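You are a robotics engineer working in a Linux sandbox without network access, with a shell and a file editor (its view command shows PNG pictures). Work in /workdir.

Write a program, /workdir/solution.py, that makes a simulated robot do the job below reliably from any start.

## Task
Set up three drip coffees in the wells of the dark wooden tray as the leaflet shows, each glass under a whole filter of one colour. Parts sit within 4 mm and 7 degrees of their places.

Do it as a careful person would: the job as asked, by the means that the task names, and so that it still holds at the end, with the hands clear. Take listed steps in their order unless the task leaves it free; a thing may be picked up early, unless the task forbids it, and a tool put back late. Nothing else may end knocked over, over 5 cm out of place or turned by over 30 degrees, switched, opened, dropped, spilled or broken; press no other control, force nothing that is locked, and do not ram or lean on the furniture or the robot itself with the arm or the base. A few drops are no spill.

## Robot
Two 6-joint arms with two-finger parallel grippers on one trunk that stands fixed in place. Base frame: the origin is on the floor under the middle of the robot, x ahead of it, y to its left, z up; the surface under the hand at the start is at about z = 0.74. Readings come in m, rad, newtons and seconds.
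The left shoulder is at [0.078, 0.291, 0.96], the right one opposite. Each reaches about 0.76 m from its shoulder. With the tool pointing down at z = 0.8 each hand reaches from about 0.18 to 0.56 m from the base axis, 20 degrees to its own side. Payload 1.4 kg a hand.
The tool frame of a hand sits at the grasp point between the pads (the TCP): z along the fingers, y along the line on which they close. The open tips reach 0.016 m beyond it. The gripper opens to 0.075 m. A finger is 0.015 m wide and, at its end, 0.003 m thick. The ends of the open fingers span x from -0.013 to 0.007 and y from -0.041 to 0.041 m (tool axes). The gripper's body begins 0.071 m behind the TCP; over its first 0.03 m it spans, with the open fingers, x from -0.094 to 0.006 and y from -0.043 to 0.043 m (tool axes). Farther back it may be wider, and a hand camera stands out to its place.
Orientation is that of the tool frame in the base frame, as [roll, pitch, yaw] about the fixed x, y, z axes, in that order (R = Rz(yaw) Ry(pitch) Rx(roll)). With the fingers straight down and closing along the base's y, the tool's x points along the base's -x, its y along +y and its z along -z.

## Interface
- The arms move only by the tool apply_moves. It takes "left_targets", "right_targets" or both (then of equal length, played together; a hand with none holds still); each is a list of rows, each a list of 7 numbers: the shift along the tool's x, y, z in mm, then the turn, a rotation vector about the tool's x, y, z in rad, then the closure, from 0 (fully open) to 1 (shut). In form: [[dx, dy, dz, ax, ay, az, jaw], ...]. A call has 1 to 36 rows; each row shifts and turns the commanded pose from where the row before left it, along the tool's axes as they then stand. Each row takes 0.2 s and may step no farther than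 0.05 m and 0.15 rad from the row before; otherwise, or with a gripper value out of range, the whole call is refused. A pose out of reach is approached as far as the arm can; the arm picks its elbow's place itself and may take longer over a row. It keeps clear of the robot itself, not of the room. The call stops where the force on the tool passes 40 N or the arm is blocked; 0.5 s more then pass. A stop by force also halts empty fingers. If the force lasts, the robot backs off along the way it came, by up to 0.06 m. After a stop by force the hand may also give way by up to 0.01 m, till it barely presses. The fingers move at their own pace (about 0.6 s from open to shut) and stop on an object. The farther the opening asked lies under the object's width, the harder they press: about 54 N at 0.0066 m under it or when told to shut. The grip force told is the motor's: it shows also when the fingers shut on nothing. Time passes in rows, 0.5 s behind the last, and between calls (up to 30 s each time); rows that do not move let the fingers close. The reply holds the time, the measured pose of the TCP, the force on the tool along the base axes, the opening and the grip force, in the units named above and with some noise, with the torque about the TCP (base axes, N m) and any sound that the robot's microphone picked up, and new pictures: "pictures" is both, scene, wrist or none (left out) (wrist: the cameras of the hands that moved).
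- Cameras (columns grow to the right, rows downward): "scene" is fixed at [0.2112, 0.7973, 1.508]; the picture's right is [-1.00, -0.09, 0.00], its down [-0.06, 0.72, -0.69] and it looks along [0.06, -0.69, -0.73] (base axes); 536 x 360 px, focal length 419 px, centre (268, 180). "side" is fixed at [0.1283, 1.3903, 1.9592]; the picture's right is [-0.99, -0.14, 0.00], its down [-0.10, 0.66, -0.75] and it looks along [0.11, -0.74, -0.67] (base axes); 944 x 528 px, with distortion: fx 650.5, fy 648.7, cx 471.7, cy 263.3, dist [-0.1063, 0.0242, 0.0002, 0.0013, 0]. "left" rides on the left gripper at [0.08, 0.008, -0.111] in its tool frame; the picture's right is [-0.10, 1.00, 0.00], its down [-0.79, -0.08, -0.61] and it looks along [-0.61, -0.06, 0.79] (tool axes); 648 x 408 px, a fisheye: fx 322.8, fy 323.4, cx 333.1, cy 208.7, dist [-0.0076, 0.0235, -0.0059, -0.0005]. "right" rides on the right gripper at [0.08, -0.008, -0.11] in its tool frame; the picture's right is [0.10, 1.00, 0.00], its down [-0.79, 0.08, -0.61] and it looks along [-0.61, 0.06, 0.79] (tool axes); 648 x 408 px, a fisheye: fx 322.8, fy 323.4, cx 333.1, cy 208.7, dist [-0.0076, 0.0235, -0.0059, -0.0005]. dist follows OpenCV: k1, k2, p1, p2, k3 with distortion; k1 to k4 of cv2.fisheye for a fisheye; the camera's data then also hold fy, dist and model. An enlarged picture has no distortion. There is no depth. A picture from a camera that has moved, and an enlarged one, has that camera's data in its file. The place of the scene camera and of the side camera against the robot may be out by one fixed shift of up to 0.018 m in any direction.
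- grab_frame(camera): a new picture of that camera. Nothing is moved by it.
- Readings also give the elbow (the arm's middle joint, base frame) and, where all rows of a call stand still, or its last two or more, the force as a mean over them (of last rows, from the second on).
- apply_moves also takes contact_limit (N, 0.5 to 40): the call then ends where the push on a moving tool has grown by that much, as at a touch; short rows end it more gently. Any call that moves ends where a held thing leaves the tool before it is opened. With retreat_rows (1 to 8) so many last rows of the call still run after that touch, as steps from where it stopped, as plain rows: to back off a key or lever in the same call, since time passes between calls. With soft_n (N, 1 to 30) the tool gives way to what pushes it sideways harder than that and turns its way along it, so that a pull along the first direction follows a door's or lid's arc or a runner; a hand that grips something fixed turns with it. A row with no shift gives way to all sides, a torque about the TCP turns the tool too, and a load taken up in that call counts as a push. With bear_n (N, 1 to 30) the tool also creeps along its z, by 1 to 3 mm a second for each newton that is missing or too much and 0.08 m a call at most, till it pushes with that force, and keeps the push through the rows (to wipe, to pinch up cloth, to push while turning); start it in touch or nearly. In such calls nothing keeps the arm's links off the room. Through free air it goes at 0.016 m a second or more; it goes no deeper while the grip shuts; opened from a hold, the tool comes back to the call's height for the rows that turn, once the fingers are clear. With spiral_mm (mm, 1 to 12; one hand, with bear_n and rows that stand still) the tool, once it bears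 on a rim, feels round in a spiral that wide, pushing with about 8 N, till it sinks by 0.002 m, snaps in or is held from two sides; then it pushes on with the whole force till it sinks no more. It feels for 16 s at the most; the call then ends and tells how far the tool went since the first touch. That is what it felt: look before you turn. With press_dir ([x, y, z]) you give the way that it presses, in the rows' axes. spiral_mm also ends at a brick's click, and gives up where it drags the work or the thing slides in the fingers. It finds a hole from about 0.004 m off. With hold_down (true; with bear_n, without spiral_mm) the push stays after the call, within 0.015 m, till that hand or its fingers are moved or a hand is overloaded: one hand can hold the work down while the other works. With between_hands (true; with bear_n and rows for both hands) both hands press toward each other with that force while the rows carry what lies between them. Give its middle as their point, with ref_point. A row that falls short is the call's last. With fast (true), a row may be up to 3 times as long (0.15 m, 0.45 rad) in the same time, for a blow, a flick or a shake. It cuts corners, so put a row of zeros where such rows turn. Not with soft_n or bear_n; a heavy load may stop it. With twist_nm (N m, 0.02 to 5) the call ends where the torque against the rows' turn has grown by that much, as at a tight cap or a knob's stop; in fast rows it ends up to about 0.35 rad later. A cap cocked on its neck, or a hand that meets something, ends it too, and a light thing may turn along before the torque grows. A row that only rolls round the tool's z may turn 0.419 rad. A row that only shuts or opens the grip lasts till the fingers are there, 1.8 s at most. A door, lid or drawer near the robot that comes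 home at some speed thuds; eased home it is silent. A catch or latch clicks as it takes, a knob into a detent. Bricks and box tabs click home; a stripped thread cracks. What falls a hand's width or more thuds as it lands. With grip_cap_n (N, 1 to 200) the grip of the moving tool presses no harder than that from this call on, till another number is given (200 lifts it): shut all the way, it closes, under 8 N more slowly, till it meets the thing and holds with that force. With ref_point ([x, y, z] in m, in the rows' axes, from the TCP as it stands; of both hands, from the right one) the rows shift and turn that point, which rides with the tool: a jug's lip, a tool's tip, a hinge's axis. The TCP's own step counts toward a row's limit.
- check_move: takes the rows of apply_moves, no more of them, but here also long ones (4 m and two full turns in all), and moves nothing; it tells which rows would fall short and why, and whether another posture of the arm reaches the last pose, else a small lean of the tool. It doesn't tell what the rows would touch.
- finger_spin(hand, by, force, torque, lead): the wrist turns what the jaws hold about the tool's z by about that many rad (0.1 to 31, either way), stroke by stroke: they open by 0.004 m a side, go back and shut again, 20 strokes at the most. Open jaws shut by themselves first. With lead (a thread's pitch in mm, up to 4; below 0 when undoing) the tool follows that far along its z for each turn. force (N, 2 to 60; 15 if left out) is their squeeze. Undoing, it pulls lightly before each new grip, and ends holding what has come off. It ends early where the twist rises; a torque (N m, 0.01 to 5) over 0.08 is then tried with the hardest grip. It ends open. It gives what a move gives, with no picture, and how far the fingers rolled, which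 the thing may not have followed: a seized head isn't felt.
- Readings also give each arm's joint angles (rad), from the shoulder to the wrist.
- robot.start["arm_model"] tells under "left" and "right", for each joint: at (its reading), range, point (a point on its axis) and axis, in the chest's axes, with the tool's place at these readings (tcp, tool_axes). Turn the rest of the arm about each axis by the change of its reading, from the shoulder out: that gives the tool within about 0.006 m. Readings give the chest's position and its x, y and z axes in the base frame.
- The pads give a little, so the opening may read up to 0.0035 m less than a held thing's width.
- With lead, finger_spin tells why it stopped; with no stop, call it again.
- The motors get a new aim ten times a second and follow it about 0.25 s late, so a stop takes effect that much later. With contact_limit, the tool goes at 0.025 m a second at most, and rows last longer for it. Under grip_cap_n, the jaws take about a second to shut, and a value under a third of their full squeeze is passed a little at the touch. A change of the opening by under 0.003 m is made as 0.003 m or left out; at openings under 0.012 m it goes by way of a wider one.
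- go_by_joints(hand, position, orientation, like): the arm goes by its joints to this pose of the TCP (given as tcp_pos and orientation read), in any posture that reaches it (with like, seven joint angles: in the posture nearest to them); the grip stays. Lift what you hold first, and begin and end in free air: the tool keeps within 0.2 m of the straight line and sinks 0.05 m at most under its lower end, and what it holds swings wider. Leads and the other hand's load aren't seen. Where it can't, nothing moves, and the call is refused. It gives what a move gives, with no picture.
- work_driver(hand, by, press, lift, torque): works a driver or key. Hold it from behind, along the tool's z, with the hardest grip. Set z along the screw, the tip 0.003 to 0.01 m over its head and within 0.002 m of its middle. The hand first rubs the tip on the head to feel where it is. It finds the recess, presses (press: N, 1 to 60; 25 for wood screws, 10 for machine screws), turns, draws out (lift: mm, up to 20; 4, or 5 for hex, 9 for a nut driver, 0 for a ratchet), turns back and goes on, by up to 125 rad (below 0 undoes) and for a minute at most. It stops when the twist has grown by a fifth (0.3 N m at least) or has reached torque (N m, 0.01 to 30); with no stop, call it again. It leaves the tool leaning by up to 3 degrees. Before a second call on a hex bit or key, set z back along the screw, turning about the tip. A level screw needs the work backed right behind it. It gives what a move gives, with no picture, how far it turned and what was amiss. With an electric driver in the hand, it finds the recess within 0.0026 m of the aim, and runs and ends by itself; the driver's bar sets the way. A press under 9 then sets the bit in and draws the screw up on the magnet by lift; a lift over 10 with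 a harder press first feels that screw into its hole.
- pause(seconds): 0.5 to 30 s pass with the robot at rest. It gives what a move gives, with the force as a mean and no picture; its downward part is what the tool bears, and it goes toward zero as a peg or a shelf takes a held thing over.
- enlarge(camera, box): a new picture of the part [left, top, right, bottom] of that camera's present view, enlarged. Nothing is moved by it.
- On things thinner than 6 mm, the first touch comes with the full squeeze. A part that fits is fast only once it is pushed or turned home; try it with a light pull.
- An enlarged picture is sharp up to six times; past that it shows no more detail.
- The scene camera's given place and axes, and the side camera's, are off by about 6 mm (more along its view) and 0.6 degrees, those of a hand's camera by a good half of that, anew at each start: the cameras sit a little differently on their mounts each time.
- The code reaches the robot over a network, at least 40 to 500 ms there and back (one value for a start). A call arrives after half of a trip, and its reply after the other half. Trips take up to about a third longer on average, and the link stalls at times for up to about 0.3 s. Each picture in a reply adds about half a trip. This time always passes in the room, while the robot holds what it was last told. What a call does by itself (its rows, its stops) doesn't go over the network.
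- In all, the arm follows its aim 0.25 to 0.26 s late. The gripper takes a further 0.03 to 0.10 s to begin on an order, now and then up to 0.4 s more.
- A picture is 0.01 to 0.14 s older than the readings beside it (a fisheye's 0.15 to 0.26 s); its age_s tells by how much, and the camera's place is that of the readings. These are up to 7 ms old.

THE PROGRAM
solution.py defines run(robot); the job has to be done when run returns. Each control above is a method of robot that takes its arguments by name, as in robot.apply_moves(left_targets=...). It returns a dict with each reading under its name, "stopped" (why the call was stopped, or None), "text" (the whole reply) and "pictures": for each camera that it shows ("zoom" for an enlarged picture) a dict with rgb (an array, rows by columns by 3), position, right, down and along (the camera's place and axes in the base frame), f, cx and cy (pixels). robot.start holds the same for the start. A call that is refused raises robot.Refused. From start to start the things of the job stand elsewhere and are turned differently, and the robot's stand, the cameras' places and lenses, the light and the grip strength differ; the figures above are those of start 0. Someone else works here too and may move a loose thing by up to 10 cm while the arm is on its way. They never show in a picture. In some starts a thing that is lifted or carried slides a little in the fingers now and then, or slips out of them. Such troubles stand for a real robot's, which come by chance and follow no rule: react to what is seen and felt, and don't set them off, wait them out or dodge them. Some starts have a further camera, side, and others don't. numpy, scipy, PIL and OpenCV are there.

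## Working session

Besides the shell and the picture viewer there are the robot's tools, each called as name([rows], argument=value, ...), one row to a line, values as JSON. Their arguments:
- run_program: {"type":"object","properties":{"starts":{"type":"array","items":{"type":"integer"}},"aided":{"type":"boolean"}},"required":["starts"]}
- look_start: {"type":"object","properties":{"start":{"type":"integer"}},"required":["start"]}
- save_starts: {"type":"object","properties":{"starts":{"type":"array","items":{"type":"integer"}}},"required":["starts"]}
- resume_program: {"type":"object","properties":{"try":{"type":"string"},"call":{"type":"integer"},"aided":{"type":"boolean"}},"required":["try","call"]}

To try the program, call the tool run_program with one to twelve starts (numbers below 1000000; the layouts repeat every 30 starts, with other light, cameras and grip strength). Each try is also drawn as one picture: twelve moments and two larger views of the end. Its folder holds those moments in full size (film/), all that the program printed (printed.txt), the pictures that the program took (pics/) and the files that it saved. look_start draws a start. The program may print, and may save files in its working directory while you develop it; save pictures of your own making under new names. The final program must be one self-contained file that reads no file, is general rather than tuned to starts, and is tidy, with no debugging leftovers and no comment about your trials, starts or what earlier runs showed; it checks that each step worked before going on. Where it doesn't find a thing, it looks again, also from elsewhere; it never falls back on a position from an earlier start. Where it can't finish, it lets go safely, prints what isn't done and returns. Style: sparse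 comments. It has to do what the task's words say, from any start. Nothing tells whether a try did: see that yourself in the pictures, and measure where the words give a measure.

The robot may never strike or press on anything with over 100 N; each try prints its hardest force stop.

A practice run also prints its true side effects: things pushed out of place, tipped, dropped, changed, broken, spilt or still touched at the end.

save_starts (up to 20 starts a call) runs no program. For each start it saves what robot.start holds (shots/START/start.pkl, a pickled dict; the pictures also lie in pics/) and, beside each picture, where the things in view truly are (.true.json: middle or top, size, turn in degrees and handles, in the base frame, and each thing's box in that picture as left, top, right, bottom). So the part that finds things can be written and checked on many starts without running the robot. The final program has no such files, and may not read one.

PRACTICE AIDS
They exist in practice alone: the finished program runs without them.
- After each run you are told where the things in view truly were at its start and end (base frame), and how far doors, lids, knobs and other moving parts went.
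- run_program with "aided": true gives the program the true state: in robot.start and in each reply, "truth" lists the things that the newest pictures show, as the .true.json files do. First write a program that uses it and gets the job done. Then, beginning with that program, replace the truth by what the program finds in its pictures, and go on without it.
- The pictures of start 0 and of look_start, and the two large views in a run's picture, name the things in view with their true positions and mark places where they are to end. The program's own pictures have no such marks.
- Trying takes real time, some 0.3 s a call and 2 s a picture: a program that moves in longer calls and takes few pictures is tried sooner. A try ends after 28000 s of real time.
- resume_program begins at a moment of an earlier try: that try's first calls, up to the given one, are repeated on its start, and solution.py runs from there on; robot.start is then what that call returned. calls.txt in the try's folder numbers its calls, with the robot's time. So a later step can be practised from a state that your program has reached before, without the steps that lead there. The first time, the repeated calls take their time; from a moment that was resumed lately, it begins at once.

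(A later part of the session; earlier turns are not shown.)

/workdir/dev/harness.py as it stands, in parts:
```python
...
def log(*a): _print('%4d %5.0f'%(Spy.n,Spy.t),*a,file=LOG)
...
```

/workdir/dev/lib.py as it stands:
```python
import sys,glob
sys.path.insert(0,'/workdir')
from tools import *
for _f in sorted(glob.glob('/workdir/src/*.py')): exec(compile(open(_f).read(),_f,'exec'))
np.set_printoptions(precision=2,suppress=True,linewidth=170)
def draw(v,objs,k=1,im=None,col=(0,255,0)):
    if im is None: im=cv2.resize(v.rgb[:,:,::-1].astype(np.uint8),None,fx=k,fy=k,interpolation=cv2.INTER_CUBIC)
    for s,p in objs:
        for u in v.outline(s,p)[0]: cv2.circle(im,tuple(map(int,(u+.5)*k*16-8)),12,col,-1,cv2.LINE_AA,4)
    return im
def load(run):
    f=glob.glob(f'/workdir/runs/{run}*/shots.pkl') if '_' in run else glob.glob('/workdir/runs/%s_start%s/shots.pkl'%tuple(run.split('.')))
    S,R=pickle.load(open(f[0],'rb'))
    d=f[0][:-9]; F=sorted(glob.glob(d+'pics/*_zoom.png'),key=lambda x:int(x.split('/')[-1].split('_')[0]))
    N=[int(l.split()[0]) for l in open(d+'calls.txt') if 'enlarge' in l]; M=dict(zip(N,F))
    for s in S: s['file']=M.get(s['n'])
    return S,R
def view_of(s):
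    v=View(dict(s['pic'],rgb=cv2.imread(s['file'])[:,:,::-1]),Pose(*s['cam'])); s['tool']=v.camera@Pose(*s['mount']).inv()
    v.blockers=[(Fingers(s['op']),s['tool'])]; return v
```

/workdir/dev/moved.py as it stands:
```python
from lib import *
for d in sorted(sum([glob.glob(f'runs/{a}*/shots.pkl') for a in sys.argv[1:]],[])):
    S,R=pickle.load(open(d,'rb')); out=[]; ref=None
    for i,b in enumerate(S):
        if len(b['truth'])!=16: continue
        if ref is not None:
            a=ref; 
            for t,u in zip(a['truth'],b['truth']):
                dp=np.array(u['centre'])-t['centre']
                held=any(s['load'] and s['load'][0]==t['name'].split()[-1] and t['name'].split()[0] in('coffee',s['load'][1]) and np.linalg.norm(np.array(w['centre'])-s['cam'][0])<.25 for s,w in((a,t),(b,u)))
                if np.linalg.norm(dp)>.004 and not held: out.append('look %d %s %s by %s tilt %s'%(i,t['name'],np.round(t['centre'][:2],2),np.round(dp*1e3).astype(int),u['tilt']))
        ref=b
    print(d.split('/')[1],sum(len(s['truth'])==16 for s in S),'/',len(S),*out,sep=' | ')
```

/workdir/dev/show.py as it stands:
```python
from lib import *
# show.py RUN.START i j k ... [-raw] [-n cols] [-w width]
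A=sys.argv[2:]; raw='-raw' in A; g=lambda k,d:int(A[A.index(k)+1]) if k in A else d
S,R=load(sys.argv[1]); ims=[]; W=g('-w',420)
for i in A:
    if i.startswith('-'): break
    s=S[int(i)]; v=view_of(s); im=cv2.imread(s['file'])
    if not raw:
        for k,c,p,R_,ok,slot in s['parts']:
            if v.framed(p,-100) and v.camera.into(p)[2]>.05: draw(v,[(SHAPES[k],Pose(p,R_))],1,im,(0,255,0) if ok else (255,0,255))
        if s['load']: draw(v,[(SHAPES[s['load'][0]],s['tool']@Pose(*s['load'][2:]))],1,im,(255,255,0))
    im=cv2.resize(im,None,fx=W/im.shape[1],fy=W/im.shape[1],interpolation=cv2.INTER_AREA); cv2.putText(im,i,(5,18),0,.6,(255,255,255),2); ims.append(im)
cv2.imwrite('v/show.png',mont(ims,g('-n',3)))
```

run_program(starts=[60,61,62,64,65,67,69,70,74,75,76,77], aided=true)

```text
start 60: the program ran to its end; ended at 1202 s after 1002 calls; force stops 0; side effects: none; picture: runs/019_start60/film.png
truly, at the start (base frame, m): coffee tray middle [0.412, 0.048, 0.749], turned 95.0 degrees; coffee glass middle [0.273, 0.281, 0.779], turned 164.0 degrees; red filter plate middle [0.349, 0.43, 0.772], turned -89.0 degrees; red filter chamber middle [0.484, -0.232, 0.768], turned -47.0 degrees; red filter press middle [0.203, -0.113, 0.756], turned 118.0 degrees; red filter lid middle [0.318, -0.391, 0.754], turned 46.0 degrees; coffee glass middle [0.622, 0.258, 0.779], turned 136.0 degrees; gold filter plate middle [0.469, 0.432, 0.772], turned -89.0 degrees; gold filter chamber middle [0.294, -0.162, 0.768], turned 87.0 degrees; gold filter press middle [0.235, 0.042, 0.756], turned 26.0 degrees; gold filter lid middle [0.312, -0.272, 0.754], turned -101.0 degrees; coffee glass middle [0.501, 0.32, 0.779], turned -112.0 degrees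; blue filter plate middle [0.229, 0.427, 0.772], turned -89.0 degrees; blue filter chamber middle [0.535, -0.045, 0.768], turned 101.0 degrees; blue filter press middle [0.252, 0.171, 0.756], turned 96.0 degrees; blue filter lid middle [0.534, -0.369, 0.754], turned 118.0 degrees
truly, at the end (base frame, m): coffee tray middle [0.412, 0.048, 0.749], turned 95.0 degrees; coffee glass middle [0.422, -0.068, 0.79], turned 179.0 degrees; red filter plate middle [0.402, 0.163, 0.831], turned -137.0 degrees; red filter chamber middle [0.403, 0.164, 0.859], turned -4.0 degrees; red filter press middle [0.402, 0.164, 0.869], turned -112.0 degrees; red filter lid middle [0.404, 0.165, 0.895], turned 142.0 degrees; coffee glass middle [0.411, 0.047, 0.79], turned 104.0 degrees; gold filter plate middle [0.413, 0.047, 0.831], turned -144.0 degrees; gold filter chamber middle [0.414, 0.047, 0.859], turned 115.0 degrees; gold filter press middle [0.415, 0.047, 0.869], turned 70.0 degrees; gold filter lid middle [0.415, 0.048, 0.895], turned -86.0 degrees; coffee glass middle [0.402, 0.162, 0.79], turned -137.0 degrees; blue filter plate middle [0.422, -0.068, 0.831], turned -129.0 degrees; blue filter chamber middle [0.421, -0.069, 0.859], turned 128.0 degrees; blue filter press middle [0.422, -0.068, 0.869], turned 49.0 degrees; blue filter lid middle [0.422, -0.068, 0.895], turned 148.0 degrees
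The three coffees are set up.
VERDICT ok worst 3.2
calls 1001 sim 1201.8 real 1037

start 61: the program ran to its end; ended at 1025 s after 876 calls; force stops 0; side effects: none; picture: runs/019_start61/film.png
truly, at the start (base frame, m): coffee tray middle [0.413, -0.046, 0.749], turned -91.0 degrees; coffee glass middle [0.332, 0.237, 0.779], turned 64.0 degrees; red filter plate middle [0.451, 0.421, 0.772], turned -92.0 degrees; red filter chamber middle [0.582, -0.238, 0.768], turned 79.0 degrees; red filter press middle [0.575, 0.008, 0.756], turned -167.0 degrees; red filter lid middle [0.286, -0.486, 0.754], turned 41.0 degrees; coffee glass middle [0.553, 0.287, 0.779], turned -23.0 degrees; gold filter plate middle [0.571, 0.416, 0.772], turned -92.0 degrees; gold filter chamber middle [0.533, -0.111, 0.768], turned -95.0 degrees; gold filter press middle [0.305, -0.114, 0.756], turned -24.0 degrees; gold filter lid middle [0.409, -0.305, 0.754], turned -71.0 degrees; coffee glass middle [0.585, 0.12, 0.779], turned 141.0 degrees; blue filter plate middle [0.331, 0.426, 0.772], turned -92.0 degrees; blue filter chamber middle [0.533, -0.352, 0.768], turned 79.0 degrees; blue filter press middle [0.282, -0.004, 0.756], turned -176.0 degrees; blue filter lid middle [0.409, -0.425, 0.754], turned -105.0 degrees
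truly, at the end (base frame, m): coffee tray middle [0.413, -0.046, 0.749], turned -91.0 degrees; coffee glass middle [0.416, 0.068, 0.79], turned 43.0 degrees; red filter plate middle [0.417, 0.067, 0.831], turned -144.0 degrees; red filter chamber middle [0.416, 0.068, 0.859], turned 130.0 degrees; red filter press middle [0.417, 0.068, 0.869], turned -147.0 degrees; red filter lid middle [0.416, 0.068, 0.895], turned 137.0 degrees; coffee glass middle [0.413, -0.047, 0.79], turned -67.0 degrees; gold filter plate middle [0.413, -0.046, 0.831], turned -150.0 degrees; gold filter chamber middle [0.415, -0.045, 0.859], turned -47.0 degrees; gold filter press middle [0.415, -0.045, 0.869], turned -26.0 degrees; gold filter lid middle [0.416, -0.045, 0.895], turned -35.0 degrees; coffee glass middle [0.413, -0.162, 0.79], turned 107.0 degrees; blue filter plate middle [0.413, -0.163, 0.831], turned 178.0 degrees; blue filter chamber middle [0.413, -0.162, 0.859], turned 107.0 degrees; blue filter press middle [0.414, -0.162, 0.869], turned 152.0 degrees; blue filter lid middle [0.413, -0.162, 0.895], turned -64.0 degrees
The three coffees are set up.
VERDICT ok worst 3.2
calls 875 sim 1024.7 real 907

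start 62: the program ran to its end; ended at 1005 s after 906 calls; force stops 0; side effects: none; picture: runs/019_start62/film.png
truly, at the start (base frame, m): coffee tray middle [0.43, -0.05, 0.749], turned -90.0 degrees; coffee glass middle [0.544, 0.249, 0.779], turned -2.0 degrees; red filter plate middle [0.445, 0.382, 0.772], turned -105.0 degrees; red filter chamber middle [0.517, -0.298, 0.768], turned 87.0 degrees; red filter press middle [0.573, -0.09, 0.756], turned 165.0 degrees; red filter lid middle [0.62, -0.389, 0.754], turned 33.0 degrees; coffee glass middle [0.32, 0.208, 0.779], turned 60.0 degrees; gold filter plate middle [0.561, 0.351, 0.772], turned -105.0 degrees; gold filter chamber middle [0.278, -0.043, 0.768], turned -27.0 degrees; gold filter press middle [0.547, -0.197, 0.756], turned -41.0 degrees; gold filter lid middle [0.316, -0.181, 0.754], turned -14.0 degrees; coffee glass middle [0.534, 0.066, 0.779], turned 96.0 degrees; blue filter plate middle [0.329, 0.413, 0.772], turned -105.0 degrees; blue filter chamber middle [0.375, -0.313, 0.768], turned 54.0 degrees; blue filter press middle [0.307, 0.092, 0.756], turned -136.0 degrees; blue filter lid middle [0.443, -0.454, 0.754], turned -112.0 degrees
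truly, at the end (base frame, m): coffee tray middle [0.43, -0.05, 0.749], turned -90.0 degrees; coffee glass middle [0.43, -0.05, 0.79], turned -37.0 degrees; red filter plate middle [0.431, 0.065, 0.831], turned -150.0 degrees; red filter chamber middle [0.431, 0.066, 0.859], turned 129.0 degrees; red filter press middle [0.432, 0.067, 0.869], turned 152.0 degrees; red filter lid middle [0.43, 0.066, 0.895], turned 88.0 degrees; coffee glass middle [0.431, 0.064, 0.79], turned 48.0 degrees; gold filter plate middle [0.429, -0.05, 0.831], turned -157.0 degrees; gold filter chamber middle [0.43, -0.049, 0.859], turned -41.0 degrees; gold filter press middle [0.43, -0.048, 0.869], turned -78.0 degrees; gold filter lid middle [0.431, -0.048, 0.895], turned 6.0 degrees; coffee glass middle [0.43, -0.166, 0.79], turned 67.0 degrees; blue filter plate middle [0.43, -0.165, 0.831], turned 167.0 degrees; blue filter chamber middle [0.43, -0.164, 0.859], turned 75.0 degrees; blue filter press middle [0.431, -0.165, 0.869], turned -173.0 degrees; blue filter lid middle [0.43, -0.165, 0.895], turned -71.0 degrees
The three coffees are set up.
VERDICT ok worst 2.8
calls 905 sim 1004.9 real 900

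start 64: the program ran to its end; ended at 1303 s after 996 calls; force stops 0; side effects: none; picture: runs/019_start64/film.png
truly, at the start (base frame, m): coffee tray middle [0.525, -0.032, 0.749], turned -89.0 degrees; coffee glass middle [0.36, 0.237, 0.779], turned -52.0 degrees; red filter plate middle [0.515, 0.344, 0.772], turned -97.0 degrees; red filter chamber middle [0.656, -0.082, 0.768], turned -141.0 degrees; red filter press middle [0.371, -0.091, 0.756], turned -141.0 degrees; red filter lid middle [0.495, -0.446, 0.754], turned 109.0 degrees; coffee glass middle [0.524, 0.232, 0.779], turned -83.0 degrees; gold filter plate middle [0.634, 0.328, 0.772], turned -97.0 degrees; gold filter chamber middle [0.386, -0.405, 0.768], turned -143.0 degrees; gold filter press middle [0.418, -0.252, 0.756], turned -81.0 degrees; gold filter lid middle [0.695, -0.376, 0.754], turned -47.0 degrees; coffee glass middle [0.642, 0.121, 0.779], turned 14.0 degrees; blue filter plate middle [0.396, 0.359, 0.772], turned -97.0 degrees; blue filter chamber middle [0.443, -0.577, 0.768], turned -171.0 degrees; blue filter press middle [0.41, 0.104, 0.756], turned -72.0 degrees; blue filter lid middle [0.512, -0.278, 0.754], turned 138.0 degrees
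truly, at the end (base frame, m): coffee tray middle [0.525, -0.032, 0.749], turned -89.0 degrees; coffee glass middle [0.523, 0.082, 0.79], turned -66.0 degrees; red filter plate middle [0.523, 0.082, 0.831], turned -128.0 degrees; red filter chamber middle [0.523, 0.082, 0.859], turned -136.0 degrees; red filter press middle [0.522, 0.083, 0.869], turned -114.0 degrees; red filter lid middle [0.522, 0.082, 0.895], turned 167.0 degrees; coffee glass middle [0.524, -0.032, 0.79], turned -110.0 degrees; gold filter plate middle [0.525, -0.031, 0.831], turned -135.0 degrees; gold filter chamber middle [0.526, -0.03, 0.859], turned -98.0 degrees; gold filter press middle [0.526, -0.03, 0.869], turned -58.0 degrees; gold filter lid middle [0.526, -0.03, 0.895], turned -10.0 degrees; coffee glass middle [0.528, -0.147, 0.79], turned -35.0 degrees; blue filter plate middle [0.528, -0.147, 0.831], turned -162.0 degrees; blue filter chamber middle [0.529, -0.146, 0.859], turned -117.0 degrees; blue filter press middle [0.529, -0.147, 0.869], turned -103.0 degrees; blue filter lid middle [0.528, -0.147, 0.895], turned 154.0 degrees
The three coffees are set up.
VERDICT ok worst 2.2
calls 995 sim 1302.1 real 1026

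start 65: the program ran to its end; ended at 1394 s after 1176 calls; force stops 0; side effects: none; picture: runs/019_start65/film.png
truly, at the start (base frame, m): coffee tray middle [0.541, 0.14, 0.749], turned -89.0 degrees; coffee glass middle [0.412, 0.218, 0.779], turned -132.0 degrees; red filter plate middle [0.533, 0.519, 0.772], turned -93.0 degrees; red filter chamber middle [0.677, 0.094, 0.768], turned -71.0 degrees; red filter press middle [0.427, 0.118, 0.756], turned -59.0 degrees; red filter lid middle [0.465, -0.235, 0.754], turned 65.0 degrees; coffee glass middle [0.535, 0.399, 0.779], turned 143.0 degrees; gold filter plate middle [0.653, 0.513, 0.772], turned -93.0 degrees; gold filter chamber middle [0.393, 0.003, 0.768], turned 5.0 degrees; gold filter press middle [0.436, -0.136, 0.756], turned 66.0 degrees; gold filter lid middle [0.572, -0.283, 0.754], turned 125.0 degrees; coffee glass middle [0.677, 0.412, 0.779], turned 154.0 degrees; blue filter plate middle [0.413, 0.524, 0.772], turned -93.0 degrees; blue filter chamber middle [0.541, -0.12, 0.768], turned -82.0 degrees; blue filter press middle [0.407, 0.396, 0.756], turned -19.0 degrees; blue filter lid middle [0.631, -0.186, 0.754], turned -1.0 degrees
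truly, at the end (base frame, m): coffee tray middle [0.541, 0.14, 0.749], turned -89.0 degrees; coffee glass middle [0.54, 0.255, 0.79], turned -123.0 degrees; red filter plate middle [0.539, 0.255, 0.831], turned -125.0 degrees; red filter chamber middle [0.54, 0.256, 0.859], turned -14.0 degrees; red filter press middle [0.541, 0.256, 0.869], turned -27.0 degrees; red filter lid middle [0.541, 0.256, 0.895], turned 133.0 degrees; coffee glass middle [0.541, 0.14, 0.79], turned 112.0 degrees; gold filter plate middle [0.541, 0.141, 0.831], turned -136.0 degrees; gold filter chamber middle [0.542, 0.141, 0.859], turned 27.0 degrees; gold filter press middle [0.543, 0.14, 0.869], turned 97.0 degrees; gold filter lid middle [0.543, 0.142, 0.895], turned -172.0 degrees; coffee glass middle [0.542, 0.025, 0.79], turned 113.0 degrees; blue filter plate middle [0.543, 0.025, 0.831], turned -156.0 degrees; blue filter chamber middle [0.544, 0.026, 0.859], turned -68.0 degrees; blue filter press middle [0.544, 0.027, 0.869], turned -64.0 degrees; blue filter lid middle [0.544, 0.025, 0.895], turned 22.0 degrees
Trouble: the fingers do not get down to the red chamber
The three coffees are set up.
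VERDICT ok worst 2.8
calls 1175 sim 1394.0 real 1177

start 67: the program ran to its end; ended at 1213 s after 950 calls; force stops 0; side effects: none; picture: runs/019_start67/film.png
truly, at the start (base frame, m): coffee tray middle [0.426, -0.017, 0.749], turned -90.0 degrees; coffee glass middle [0.556, 0.093, 0.779], turned 148.0 degrees; red filter plate middle [0.405, 0.385, 0.772], turned -92.0 degrees; red filter chamber middle [0.409, -0.272, 0.768], turned -167.0 degrees; red filter press middle [0.559, -0.009, 0.756], turned -55.0 degrees; red filter lid middle [0.294, -0.29, 0.754], turned 55.0 degrees; coffee glass middle [0.304, 0.138, 0.779], turned 119.0 degrees; gold filter plate middle [0.525, 0.381, 0.772], turned -92.0 degrees; gold filter chamber middle [0.401, -0.422, 0.768], turned 170.0 degrees; gold filter press middle [0.296, -0.138, 0.756], turned -95.0 degrees; gold filter lid middle [0.551, -0.304, 0.754], turned -35.0 degrees; coffee glass middle [0.672, 0.289, 0.779], turned -10.0 degrees; blue filter plate middle [0.286, 0.389, 0.772], turned -92.0 degrees; blue filter chamber middle [0.435, -0.521, 0.768], turned -140.0 degrees; blue filter press middle [0.406, 0.215, 0.756], turned -67.0 degrees; blue filter lid middle [0.534, -0.129, 0.754], turned -91.0 degrees
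truly, at the end (base frame, m): coffee tray middle [0.426, -0.017, 0.749], turned -90.0 degrees; coffee glass middle [0.426, 0.096, 0.79], turned 130.0 degrees; red filter plate middle [0.426, 0.097, 0.831], turned -136.0 degrees; red filter chamber middle [0.426, 0.097, 0.859], turned -124.0 degrees; red filter press middle [0.426, 0.097, 0.869], turned -25.0 degrees; red filter lid middle [0.425, 0.097, 0.895], turned 156.0 degrees; coffee glass middle [0.426, -0.018, 0.79], turned 95.0 degrees; gold filter plate middle [0.425, -0.018, 0.831], turned -144.0 degrees; gold filter chamber middle [0.426, -0.017, 0.859], turned -132.0 degrees; gold filter press middle [0.427, -0.016, 0.869], turned -104.0 degrees; gold filter lid middle [0.427, -0.017, 0.895], turned 3.0 degrees; coffee glass middle [0.426, -0.133, 0.79], turned -59.0 degrees; blue filter plate middle [0.425, -0.133, 0.831], turned 161.0 degrees; blue filter chamber middle [0.425, -0.132, 0.859], turned -88.0 degrees; blue filter press middle [0.426, -0.132, 0.869], turned -103.0 degrees; blue filter lid middle [0.424, -0.132, 0.895], turned -142.0 degrees
The three coffees are set up.
VERDICT ok worst 2.0
calls 949 sim 1212.7 real 1015

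start 69: the program ran to its end; ended at 471 s after 236 calls; force stops 0; side effects: none; picture: runs/019_start69/film.png
truly, at the start (base frame, m): coffee tray middle [0.513, 0.028, 0.749], turned 69.0 degrees; coffee glass middle [0.313, 0.278, 0.779], turned 175.0 degrees; red filter plate middle [0.561, 0.43, 0.772], turned -81.0 degrees; red filter chamber middle [0.411, -0.346, 0.768], turned 120.0 degrees; red filter press middle [0.331, -0.051, 0.756], turned 137.0 degrees; red filter lid middle [0.549, -0.222, 0.754], turned 31.0 degrees; coffee glass middle [0.413, 0.306, 0.779], turned 80.0 degrees; gold filter plate middle [0.68, 0.449, 0.772], turned -81.0 degrees; gold filter chamber middle [0.435, -0.217, 0.768], turned -164.0 degrees; gold filter press middle [0.341, -0.213, 0.756], turned 163.0 degrees; gold filter lid middle [0.48, -0.453, 0.754], turned 30.0 degrees; coffee glass middle [0.576, 0.323, 0.779], turned -25.0 degrees; blue filter plate middle [0.443, 0.411, 0.772], turned -81.0 degrees; blue filter chamber middle [0.692, -0.271, 0.768], turned -46.0 degrees; blue filter press middle [0.332, 0.107, 0.756], turned -76.0 degrees; blue filter lid middle [0.593, -0.491, 0.754], turned -145.0 degrees
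truly, at the end (base frame, m): coffee tray middle [0.513, 0.028, 0.749], turned 69.0 degrees; coffee glass middle [0.313, 0.278, 0.779], turned 175.0 degrees; red filter plate middle [0.561, 0.43, 0.772], turned -81.0 degrees; red filter chamber middle [0.411, -0.346, 0.768], turned 120.0 degrees; red filter press middle [0.331, -0.051, 0.756], turned 137.0 degrees; red filter lid middle [0.549, -0.222, 0.754], turned 31.0 degrees; coffee glass middle [0.413, 0.306, 0.779], turned 80.0 degrees; gold filter plate middle [0.68, 0.449, 0.772], turned -81.0 degrees; gold filter chamber middle [0.435, -0.217, 0.768], turned -164.0 degrees; gold filter press middle [0.341, -0.213, 0.756], turned 163.0 degrees; gold filter lid middle [0.48, -0.453, 0.754], turned 30.0 degrees; coffee glass middle [0.576, 0.323, 0.779], turned -25.0 degrees; blue filter plate middle [0.443, 0.411, 0.772], turned -81.0 degrees; blue filter chamber middle [0.692, -0.271, 0.768], turned -46.0 degrees; blue filter press middle [0.332, 0.107, 0.756], turned -76.0 degrees; blue filter lid middle [0.593, -0.491, 0.754], turned -145.0 degrees
Not in place: clear glass, clear glass, clear glass, red plate, gold plate, blue plate, red chamber, gold chamber, blue chamber, red press, gold press, blue press, red lid, gold lid, blue lid
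VERDICT ['red glass d189 t0 z0.740', 'red plate d295 t0 z0.764', 'red chamber d502 t0 z0.740', 'red press d291 t0 z0.740'] worst 502.2
calls 235 sim 470.4 real 455

start 70: the program ran to its end; ended at 1184 s after 1020 calls; force stops 0; side effects: none; picture: runs/019_start70/film.png
truly, at the start (base frame, m): coffee tray middle [0.533, -0.019, 0.749], turned 98.0 degrees; coffee glass middle [0.367, 0.071, 0.779], turned -85.0 degrees; red filter plate middle [0.498, 0.393, 0.772], turned -98.0 degrees; red filter chamber middle [0.661, -0.324, 0.768], turned 8.0 degrees; red filter press middle [0.405, -0.139, 0.756], turned 67.0 degrees; red filter lid middle [0.306, -0.295, 0.754], turned -159.0 degrees; coffee glass middle [0.367, 0.188, 0.779], turned -100.0 degrees; gold filter plate middle [0.617, 0.377, 0.772], turned -98.0 degrees; gold filter chamber middle [0.268, -0.198, 0.768], turned -156.0 degrees; gold filter press middle [0.357, -0.017, 0.756], turned 164.0 degrees; gold filter lid middle [0.478, -0.465, 0.754], turned 167.0 degrees; coffee glass middle [0.526, 0.242, 0.779], turned -2.0 degrees; blue filter plate middle [0.379, 0.41, 0.772], turned -98.0 degrees; blue filter chamber middle [0.352, -0.415, 0.768], turned -23.0 degrees; blue filter press middle [0.271, 0.05, 0.756], turned 147.0 degrees; blue filter lid middle [0.473, -0.294, 0.754], turned -95.0 degrees
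truly, at the end (base frame, m): coffee tray middle [0.533, -0.019, 0.749], turned 98.0 degrees; coffee glass middle [0.55, -0.133, 0.79], turned -116.0 degrees; red filter plate middle [0.518, 0.095, 0.831], turned -136.0 degrees; red filter chamber middle [0.518, 0.095, 0.859], turned 51.0 degrees; red filter press middle [0.519, 0.095, 0.869], turned 96.0 degrees; red filter lid middle [0.517, 0.095, 0.895], turned -115.0 degrees; coffee glass middle [0.534, -0.02, 0.79], turned -113.0 degrees; gold filter plate middle [0.534, -0.021, 0.831], turned -142.0 degrees; gold filter chamber middle [0.535, -0.021, 0.859], turned 174.0 degrees; gold filter press middle [0.536, -0.02, 0.869], turned 151.0 degrees; gold filter lid middle [0.535, -0.019, 0.895], turned -142.0 degrees; coffee glass middle [0.519, 0.094, 0.79], turned -19.0 degrees; blue filter plate middle [0.55, -0.133, 0.831], turned 176.0 degrees; blue filter chamber middle [0.551, -0.133, 0.859], turned 17.0 degrees; blue filter press middle [0.552, -0.133, 0.869], turned 95.0 degrees; blue filter lid middle [0.551, -0.133, 0.895], turned -77.0 degrees
The three coffees are set up.
VERDICT ok worst 3.2
calls 1019 sim 1184.1 real 980

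start 74: the program ran to its end; ended at 1406 s after 963 calls; force stops 0; side effects: none; picture: runs/019_start74/film.png
truly, at the start (base frame, m): coffee tray middle [0.48, -0.05, 0.749], turned -90.0 degrees; coffee glass middle [0.481, 0.202, 0.779], turned -40.0 degrees; red filter plate middle [0.527, 0.375, 0.772], turned -82.0 degrees; red filter chamber middle [0.364, -0.209, 0.768], turned 173.0 degrees; red filter press middle [0.331, -0.088, 0.756], turned -122.0 degrees; red filter lid middle [0.607, -0.287, 0.754], turned 33.0 degrees; coffee glass middle [0.623, -0.053, 0.779], turned 174.0 degrees; gold filter plate middle [0.645, 0.392, 0.772], turned -82.0 degrees; gold filter chamber middle [0.474, -0.48, 0.768], turned -125.0 degrees; gold filter press middle [0.376, -0.371, 0.756], turned 90.0 degrees; gold filter lid middle [0.345, -0.465, 0.754], turned 135.0 degrees; coffee glass middle [0.624, 0.176, 0.779], turned -127.0 degrees; blue filter plate middle [0.408, 0.357, 0.772], turned -82.0 degrees; blue filter chamber middle [0.452, -0.297, 0.768], turned -168.0 degrees; blue filter press middle [0.331, 0.104, 0.756], turned -94.0 degrees; blue filter lid middle [0.59, -0.399, 0.754], turned 63.0 degrees
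truly, at the end (base frame, m): coffee tray middle [0.48, -0.05, 0.749], turned -90.0 degrees; coffee glass middle [0.48, 0.065, 0.79], turned -56.0 degrees; red filter plate middle [0.48, 0.064, 0.831], turned -119.0 degrees; red filter chamber middle [0.482, 0.064, 0.859], turned -158.0 degrees; red filter press middle [0.481, 0.065, 0.869], turned -96.0 degrees; red filter lid middle [0.481, 0.065, 0.895], turned 72.0 degrees; coffee glass middle [0.479, -0.166, 0.79], turned 157.0 degrees; gold filter plate middle [0.48, -0.048, 0.831], turned -130.0 degrees; gold filter chamber middle [0.48, -0.048, 0.859], turned -74.0 degrees; gold filter press middle [0.481, -0.048, 0.869], turned 132.0 degrees; gold filter lid middle [0.48, -0.048, 0.895], turned -165.0 degrees; coffee glass middle [0.481, -0.049, 0.79], turned -155.0 degrees; blue filter plate middle [0.48, -0.165, 0.831], turned -138.0 degrees; blue filter chamber middle [0.48, -0.164, 0.859], turned -151.0 degrees; blue filter press middle [0.481, -0.164, 0.869], turned -132.0 degrees; blue filter lid middle [0.481, -0.164, 0.895], turned 79.0 degrees
The three coffees are set up.
VERDICT ok worst 2.2
calls 962 sim 1405.3 real 1097

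start 75: the program ran to its end; ended at 1192 s after 861 calls; force stops 0; side effects: none; picture: runs/019_start75/film.png
truly, at the start (base frame, m): coffee tray middle [0.449, -0.055, 0.749], turned -91.0 degrees; coffee glass middle [0.391, 0.2, 0.779], turned 91.0 degrees; red filter plate middle [0.425, 0.331, 0.772], turned -95.0 degrees; red filter chamber middle [0.717, -0.281, 0.768], turned 6.0 degrees; red filter press middle [0.294, -0.222, 0.756], turned -161.0 degrees; red filter lid middle [0.378, -0.291, 0.754], turned 99.0 degrees; coffee glass middle [0.395, 0.473, 0.779], turned 106.0 degrees; gold filter plate middle [0.544, 0.321, 0.772], turned -95.0 degrees; gold filter chamber middle [0.581, -0.177, 0.768], turned -121.0 degrees; gold filter press middle [0.29, -0.048, 0.756], turned -104.0 degrees; gold filter lid middle [0.438, -0.479, 0.754], turned 171.0 degrees; coffee glass middle [0.584, 0.105, 0.779], turned -121.0 degrees; blue filter plate middle [0.305, 0.34, 0.772], turned -95.0 degrees; blue filter chamber middle [0.577, 0.002, 0.768], turned -48.0 degrees; blue filter press middle [0.299, 0.166, 0.756], turned 144.0 degrees; blue filter lid middle [0.606, -0.301, 0.754], turned 108.0 degrees
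truly, at the end (base frame, m): coffee tray middle [0.449, -0.055, 0.749], turned -91.0 degrees; coffee glass middle [0.449, -0.056, 0.79], turned 67.0 degrees; red filter plate middle [0.451, 0.06, 0.831], turned -131.0 degrees; red filter chamber middle [0.452, 0.06, 0.859], turned 40.0 degrees; red filter press middle [0.451, 0.061, 0.869], turned -126.0 degrees; red filter lid middle [0.45, 0.061, 0.895], turned 141.0 degrees; coffee glass middle [0.452, 0.059, 0.79], turned 47.0 degrees; gold filter plate middle [0.449, -0.055, 0.831], turned -140.0 degrees; gold filter chamber middle [0.45, -0.054, 0.859], turned -91.0 degrees; gold filter press middle [0.451, -0.054, 0.869], turned -119.0 degrees; gold filter lid middle [0.45, -0.053, 0.895], turned -131.0 degrees; coffee glass middle [0.584, 0.105, 0.779], turned -121.0 degrees; blue filter plate middle [0.305, 0.34, 0.772], turned -95.0 degrees; blue filter chamber middle [0.577, 0.002, 0.768], turned -48.0 degrees; blue filter press middle [0.299, 0.166, 0.756], turned 144.0 degrees; blue filter lid middle [0.606, -0.301, 0.754], turned 108.0 degrees
Not in place: clear glass, blue plate, blue chamber, blue press, blue lid
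VERDICT ['blue glass d114 t0 z0.751', 'blue plate d529 t0 z0.764', 'blue chamber d216 t0 z0.740', 'blue press d367 t0 z0.740'] worst 529.4
calls 860 sim 1191.9 real 944

start 76: the program ran to its end; ended at 1412 s after 972 calls; force stops 0; side effects: none; picture: runs/019_start76/film.png
truly, at the start (base frame, m): coffee tray middle [0.396, 0.042, 0.749], turned -93.0 degrees; coffee glass middle [0.237, 0.305, 0.779], turned 173.0 degrees; red filter plate middle [0.359, 0.431, 0.772], turned -106.0 degrees; red filter chamber middle [0.4, -0.262, 0.768], turned 111.0 degrees; red filter press middle [0.241, -0.001, 0.756], turned -132.0 degrees; red filter lid middle [0.227, -0.32, 0.754], turned 121.0 degrees; coffee glass middle [0.53, 0.274, 0.779], turned 62.0 degrees; gold filter plate middle [0.474, 0.398, 0.772], turned -106.0 degrees; gold filter chamber middle [0.216, -0.22, 0.768], turned 102.0 degrees; gold filter press middle [0.227, 0.215, 0.756], turned -50.0 degrees; gold filter lid middle [0.358, -0.35, 0.754], turned -79.0 degrees; coffee glass middle [0.531, 0.053, 0.779], turned 61.0 degrees; blue filter plate middle [0.243, 0.463, 0.772], turned -106.0 degrees; blue filter chamber middle [0.222, -0.477, 0.768], turned 21.0 degrees; blue filter press middle [0.359, 0.278, 0.756], turned 104.0 degrees; blue filter lid middle [0.501, -0.308, 0.754], turned 128.0 degrees
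truly, at the end (base frame, m): coffee tray middle [0.396, 0.042, 0.749], turned -93.0 degrees; coffee glass middle [0.39, -0.074, 0.79], turned -169.0 degrees; red filter plate middle [0.403, 0.157, 0.831], turned -151.0 degrees; red filter chamber middle [0.403, 0.158, 0.859], turned 160.0 degrees; red filter press middle [0.405, 0.158, 0.869], turned -73.0 degrees; red filter lid middle [0.403, 0.158, 0.895], turned -36.0 degrees; coffee glass middle [0.402, 0.157, 0.79], turned 42.0 degrees; gold filter plate middle [0.396, 0.041, 0.831], turned -157.0 degrees; gold filter chamber middle [0.216, -0.22, 0.768], turned 102.0 degrees; gold filter press middle [0.227, 0.215, 0.756], turned -50.0 degrees; gold filter lid middle [0.358, -0.35, 0.754], turned -79.0 degrees; coffee glass middle [0.397, 0.041, 0.79], turned 28.0 degrees; blue filter plate middle [0.389, -0.074, 0.831], turned 129.0 degrees; blue filter chamber middle [0.389, -0.073, 0.859], turned 74.0 degrees; blue filter press middle [0.388, -0.074, 0.869], turned 59.0 degrees; blue filter lid middle [0.389, -0.074, 0.895], turned 166.0 degrees
Not in place: gold chamber, gold press, gold lid
VERDICT ['gold chamber d318 t0 z0.740', 'gold press d242 t0 z0.740', 'gold lid d394 t0 z0.740'] worst 393.8
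calls 971 sim 1412.3 real 1097

start 77: the program ran to its end; ended at 1028 s after 915 calls; force stops 0; side effects: none; picture: runs/019_start77/film.png
truly, at the start (base frame, m): coffee tray middle [0.421, 0.189, 0.749], turned -82.0 degrees; coffee glass middle [0.317, 0.551, 0.779], turned -13.0 degrees; red filter plate middle [0.432, 0.443, 0.772], turned -87.0 degrees; red filter chamber middle [0.482, -0.121, 0.768], turned 113.0 degrees; red filter press middle [0.289, 0.031, 0.756], turned 48.0 degrees; red filter lid middle [0.352, -0.347, 0.754], turned 129.0 degrees; coffee glass middle [0.568, 0.246, 0.779], turned 174.0 degrees; gold filter plate middle [0.551, 0.448, 0.772], turned -87.0 degrees; gold filter chamber middle [0.318, -0.204, 0.768], turned -90.0 degrees; gold filter press middle [0.253, -0.122, 0.756], turned 140.0 degrees; gold filter lid middle [0.5, -0.253, 0.754], turned 88.0 degrees; coffee glass middle [0.57, 0.118, 0.779], turned 158.0 degrees; blue filter plate middle [0.312, 0.437, 0.772], turned -87.0 degrees; blue filter chamber middle [0.514, -0.36, 0.768], turned 176.0 degrees; blue filter press middle [0.258, 0.141, 0.756], turned -74.0 degrees; blue filter lid middle [0.573, -0.032, 0.754], turned 79.0 degrees
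truly, at the end (base frame, m): coffee tray middle [0.421, 0.189, 0.749], turned -82.0 degrees; coffee glass middle [0.407, 0.303, 0.79], turned -57.0 degrees; red filter plate middle [0.406, 0.303, 0.831], turned -109.0 degrees; red filter chamber middle [0.406, 0.303, 0.859], turned 159.0 degrees; red filter press middle [0.406, 0.304, 0.869], turned 99.0 degrees; red filter lid middle [0.406, 0.303, 0.895], turned -120.0 degrees; coffee glass middle [0.42, 0.189, 0.79], turned 163.0 degrees; gold filter plate middle [0.421, 0.189, 0.831], turned -120.0 degrees; gold filter chamber middle [0.422, 0.189, 0.859], turned -43.0 degrees; gold filter press middle [0.423, 0.189, 0.869], turned -171.0 degrees; gold filter lid middle [0.422, 0.19, 0.895], turned 135.0 degrees; coffee glass middle [0.436, 0.074, 0.79], turned 135.0 degrees; blue filter plate middle [0.436, 0.074, 0.831], turned -160.0 degrees; blue filter chamber middle [0.437, 0.074, 0.859], turned -133.0 degrees; blue filter press middle [0.437, 0.074, 0.869], turned -32.0 degrees; blue filter lid middle [0.436, 0.074, 0.895], turned 96.0 degrees
The three coffees are set up.
VERDICT ok worst 2.0
calls 914 sim 1027.9 real 890
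```

```bash
cd /workdir && cat > dev/brief.sh <<'EOF'
#!/bin/sh
# brief.sh RUN START [from-line count]
grep -h -v "  look\|     fit\|     grip\|lower True" /workdir/runs/$1_start$2/log.txt | sed -e 's/array//g' -e 's/  */ /g' | cut -c1-${W:-160} | tail -n +${3:-1} | head -${4:-40}
EOF
chmod +x dev/brief.sh; dev/brief.sh 019 69 1 30; echo; dev/brief.sh 019 75 3 30; echo; dev/brief.sh 019 76 | grep -v "placed\|picked True" | head -40; python3 dev/moved.py 019
```

```text
 7 13 calibrate left True [ 80.8 8.5 -110.0]
 31 58 calibrate right True [ 81.2 -8.8 -107.2]
 51 93 HUNT clear glass clear glass clear glass red plate gold plate blue plate blue chamber blue press
 137 283 hunted 86 ('clear glass', False, ([297.8, 275.3, 740.1])) ('clear glass', False, ([398.2, 302.0, 740.1])) ('clear glass', False, ([544.2, 326.7, 740.0]
 137 283 left dq [-4.1 4.6 4.8 0.7 4.5 1.4] tool [0.7 0.3 2.3] [-0.4 -0.5 0.1] base [-0.2 -1.3 -4.3]
 137 283 right dq [ 0.5 -0.2 0.8 5.2 -0.6 -0.5] tool [-0.9 -1.5 -6.1] [ 0.2 -0.4 0.2] base [ 0.2 1.3 -5.9]
 137 283 unsure clear glass clear glass clear glass red plate gold plate blue plate blue chamber red press
 137 283 HUNT clear glass clear glass clear glass red plate gold plate blue plate blue chamber
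 187 376 hunted 50 ('clear glass', False, ([297.8, 275.3, 740.1])) ('clear glass', False, ([398.2, 302.0, 740.1])) ('clear glass', False, ([544.2, 327.2, 740.0]
 187 376 HUNT clear glass clear glass clear glass red plate gold plate blue plate
 234 466 hunted 47 ('clear glass', False, ([297.8, 275.3, 740.1])) ('clear glass', False, ([398.2, 302.0, 740.1])) ('clear glass', False, ([544.0, 327.2, 740.0]
 235 470 PRINT Not in place: clear glass, clear glass, clear glass, red plate, gold plate, blue plate, red chamber, gold chamber, blue chamber, red press, gold 
 235 470 PRINT VERDICT ['red glass d189 t0 z0.740', 'red plate d295 t0 z0.764', 'red chamber d502 t0 z0.740', 'red press d291 t0 z0.740'] worst 502.2
 235 470 PRINT calls 235 sim 470.4 real 455

 51 86 HUNT gold plate red chamber
 98 192 hunted 47 ('gold plate', True, ([542.1, 322.7, 763.8])) ('red chamber', True, ([ 719.9, -278.9, 740.0]))
 98 192 left dq [ 1.0 0.5 -1.1 1.4 -2.1 -1.8] tool [-1.3 -0.5 -3.4] [-0.0 0.0 -0.1] base [-0.0 2.0 -5.3]
 98 192 right dq [ 0.9 0.3 -1.0 0.5 -1.4 1.5] tool [-2.1 -0.4 -3.2] [-0.2 -0.3 0.1] base [-0.2 -2.4 -4.1]
 98 192 unsure
 98 192 PICK clear glass left tilt 0.3 cost 0.0 slot 0 spot None
 122 224 picked True open 61.2
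 154 262 placed clear glass truth (([452.0, 59.0, 751.0]), 0) 
 154 262 PICK clear glass left tilt 0.4 cost 0.2 slot 1 spot None
 176 287 picked True open 61.0
 199 316 placed clear glass truth (([449.0, -56.0, 751.0]), 0) 
 199 316 PICK clear glass left tilt 0.7 cost 2.4 slot 2 spot None
 210 330 picked False open 73.6
 210 330 HUNT clear glass
 216 339 hunted 6 ('clear glass', True, ([582.2, 106.9, 740.0]))
 216 339 PICK clear glass left tilt 0.7 cost 2.4 slot 2 spot None
 224 351 picked False open 73.6
 224 351 HUNT clear glass
 230 360 hunted 6 ('clear glass', True, ([582.1, 106.8, 740.0]))
 230 360 PICK clear glass left tilt 0.7 cost 2.4 slot 2 spot None
 238 372 picked False open 73.6
 238 372 HUNT clear glass
 244 380 hunted 6 ('clear glass', True, ([582.1, 106.6, 740.0]))
 244 380 PICK clear glass left tilt 0.7 cost 2.4 slot 2 spot None
 252 392 picked False open 73.6
 252 392 HUNT clear glass
 258 401 hunted 6 ('clear glass', True, ([582.1, 106.7, 740.0]))
 258 401 PICK clear glass left tilt 0.7 cost 2.4 slot 2 spot None
 269 416 picked False open 73.6
 269 416 HUNT clear glass

 7 13 calibrate left True [ 85.2 6.6 -111.3]
 31 51 calibrate right True [ 82.0 -9.6 -110.0]
 51 79 HUNT gold plate
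 55 101 hunted 4 ('gold plate', True, ([477.3, 386.4, 764.1]))
 55 101 left dq [-2.3 -0.3 -0.1 0.0 0.7 2.0] tool [-0.5 1.7 -3.7] [-0.1 -0.1 -0.1] base [-0.1 -0.8 -5.4]
 55 101 right dq [-1.6 0.4 0.4 4.2 0.7 -2.9] tool [-0.9 -1.0 -4.9] [ 0.6 -0.1 -0.1] base [-0.1 0.7 -4.4]
 55 101 unsure
 55 101 PICK clear glass left tilt 0.3 cost 0.1 slot 0 spot None
 103 149 PICK clear glass left tilt 0.4 cost 0.2 slot 1 spot None
 165 207 PICK clear glass left tilt 0.3 cost 1.0 slot 2 spot None
 220 264 PICK red plate left tilt 0.3 cost 0.0 slot 0 spot None
 269 313 PICK gold plate left tilt 0.3 cost 0.0 slot 1 spot None
 317 360 PICK blue plate left tilt 0.4 cost 0.3 slot 2 spot None
 366 415 PICK blue chamber right tilt 0.3 cost 0.1 slot 2 spot None
 415 471 PICK red chamber right tilt 0.6 cost 1.3 slot 0 spot None
 470 528 PICK gold chamber left tilt 1.0 cost 6.3 slot None spot [0.4 0.3 0.7]
 480 557 picked False open 74.6
 480 557 HUNT gold chamber
 494 589 hunted 14 ('gold chamber', True, ([ 199.4, -223.3, 740.0]))
 494 589 PICK gold chamber left tilt 1.0 cost 6.2 slot None spot [0.4 0.3 0.7]
 504 615 picked False open 74.6
 504 615 HUNT gold chamber
 518 647 hunted 14 ('gold chamber', True, ([ 199.5, -223.3, 740.0]))
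 518 647 PICK gold chamber left tilt 1.0 cost 6.1 slot None spot [0.4 0.3 0.7]
019_start60 | 164 | / | 164
019_start61 | 152 | / | 152
019_start62 | 152 | / | 152
019_start64 | 173 | / | 173
019_start65 | 193 | / | 193
019_start67 | 164 | / | 164 | look 126 red filter press [ 0.56 -0.01] by [29 53  1] tilt 0
019_start69 | 87 | / | 87
019_start70 | 160 | / | 160
019_start74 | 152 | / | 152 | look 124 gold filter chamber [ 0.48 -0.05] by [-4 -3  0] tilt 0
019_start75 | 172 | / | 172
019_start76 | 191 | / | 191
019_start77 | 158 | / | 158
```

```bash
cd /workdir && head -34 runs/019_start69/log.txt | cut -c1-120; python3 dev/show.py 019.69 14 15 16 17 18 19 -n 3 -w 520; cp v/show.png v/a.png; grep -A12 "199 *316 PICK" runs/019_start75/log.txt; grep -A12 "470 *528 PICK" runs/019_start76/log.txt
```

```text
   7    13 calibrate left True [  80.8    8.5 -110.0]
   9    15   look 0 l f359 
  12    21   look 1 l f359 bpl rpl cgl cgl
  15    26      fit cgl q0.95 s0.80 d[-0.5 -5.5  0.1] lean0.7
  15    26      fit bpl q0.94 s1.00 d[ 0.1 -1.0 -0.8] lean0.6
  15    26      fit cgl q0.83 s1.00 d[0.1 1.1 1.0] lean0.4
  15    26      fit rpl q0.94 s0.93 d[ 0.7 -0.2 -0.5] lean0.6
  15    26   look 2 l f359 cgl bpl cgl rpl bpr wtr cgl
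  18    32      fit bpl q0.97 s0.61 d[3.3 0.6 2.8] lean0.2
  18    32      fit rpl q0.95 s1.00 d[-0.1  0.5  0.8] lean0.4
  18    32      fit cgl q0.76 s1.00 d[-0.4  1.0  0.3] lean0.6
  18    32   look 3 l f359 bpl rpl cgl gpl
  21    38      fit wtr q0.81 s1.00 d[-3.7  0.6 -1.0] lean0.5
  21    38   look 4 l f359 wtr rli
  24    44      fit bpr q0.90 s1.00 d[-1.3  2.0  0.4] lean1.5
  24    44      fit wtr q0.73 s0.75 d[-0.1 -0.9 -1.0] lean0.7
  24    44      fit rli q0.94 s1.00 d[ 3.3 -2.7 -2.6] lean0.8
  24    44   look 5 l f359 bpr wtr rli rpr gli
  27    48      fit bpr q0.86 s1.00 d[-1.5  3.6  0.2] lean1.5
  27    48      fit cgl q0.77 s1.00 d[-1.6  0.5  1.5] lean0.6
  27    48      fit cgl q0.71 s0.73 d[-0.7 -0.6  0.4] lean0.4
  27    48      fit rpr q0.90 s0.90 d[ 0.0 -0.1  0.2] lean1.2
  27    48      fit wtr q0.75 s0.68 d[-0.1  0.2 -0.0] lean0.2
  27    48   look 6 l f359 bpr cgl cgl rpr wtr
  31    58 calibrate right True [  81.2   -8.8 -107.2]
  33    60      fit gli None
  33    60   look 7 r f359 bli
  36    66      fit gli q0.73 s1.00 d[-10.2  -0.5 -12.7] lean1.0
  36    66      fit rli q0.93 s1.00 d[ 2.5 -2.5 -7.1] lean0.6
  36    66      fit bli q0.90 s1.00 d[-6.6  7.3 -3.7] lean1.1
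  36    66   look 8 r f359 gli rli bli rch gpr gch
  39    71      fit rch q0.92 s1.00 d[ 3.7 -2.3 -0.4] lean0.3
  39    71      fit gpr q0.80 s1.00 d[ 0.8 -1.5  1.7] lean0.9
  39    71      fit gch q0.82 s1.00 d[-0.5 -0.2  1.0] lean0.1
 199   316 PICK clear glass left tilt 0.7 cost 2.4 slot 2 spot None
 203   322      fit cgl q0.75 s1.00 d[-0.7  1.0 -1.2] lean0.1
 203   322      fit bch q0.94 s1.00 d[-0.1  1.0 -0.6] lean0.2
 203   322      fit gch q0.79 s0.32 d[ 1.0 -1.1 -0.0] lean0.3
 203   322      fit rch q0.56 s1.00 d[ 1.9 -4.3 -1.0] lean1.6
 203   322   look 59 l f359 cgl bch gch rch
 206   326      fit cgl q0.59 s0.97 d[ 0.2  0.1 -0.0] lean0.2
 206   326      fit bch q0.87 s0.29 d[ 0.4  0.4 -0.2] lean0.0
 206   326   look 60 l f884 cgl bch
 209   328      fit cgl q0.52 s1.00 d[-0.1 -0.2 -0.0] lean0.3
 209   328      fit bch q0.89 s0.29 d[-0.1 -0.1 -0.1] lean0.1
 209   328   look 61 l f848 bch
 210   330  picked False open 73.6
 470   528 PICK gold chamber left tilt 1.0 cost 6.3 slot None spot [0.4 0.3 0.7]
 476   552      fit gch q0.74 s1.00 d[ 2.0 -0.7  3.3] lean1.2
 476   552      fit rli q0.77 s1.00 d[ 0.9 -1.8  4.6] lean2.7
 476   552   look 93 l f359 rli
 479   556      fit gch q0.71 s1.00 d[1.7 1.2 0.8] lean0.6
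 479   556      fit rli q0.68 s0.30 d[-1.8 -1.8 -0.5] lean2.6
 479   556   look 94 l f815 rli
 480   557  picked False open 74.6
 480   557 HUNT gold chamber
 485   575      fit bpl q0.87 s0.49 d[-1.6 -0.1 -0.7] lean1.8
 485   575      fit rli q0.94 s1.00 d[-0.3 -0.9  2.2] lean0.9
 485   575      fit gli q0.85 s1.00 d[-0.2  0.1 -0.2] lean0.6
 485   575      fit rpr q0.89 s1.00 d[-0.3 -1.3  1.4] lean0.8
```

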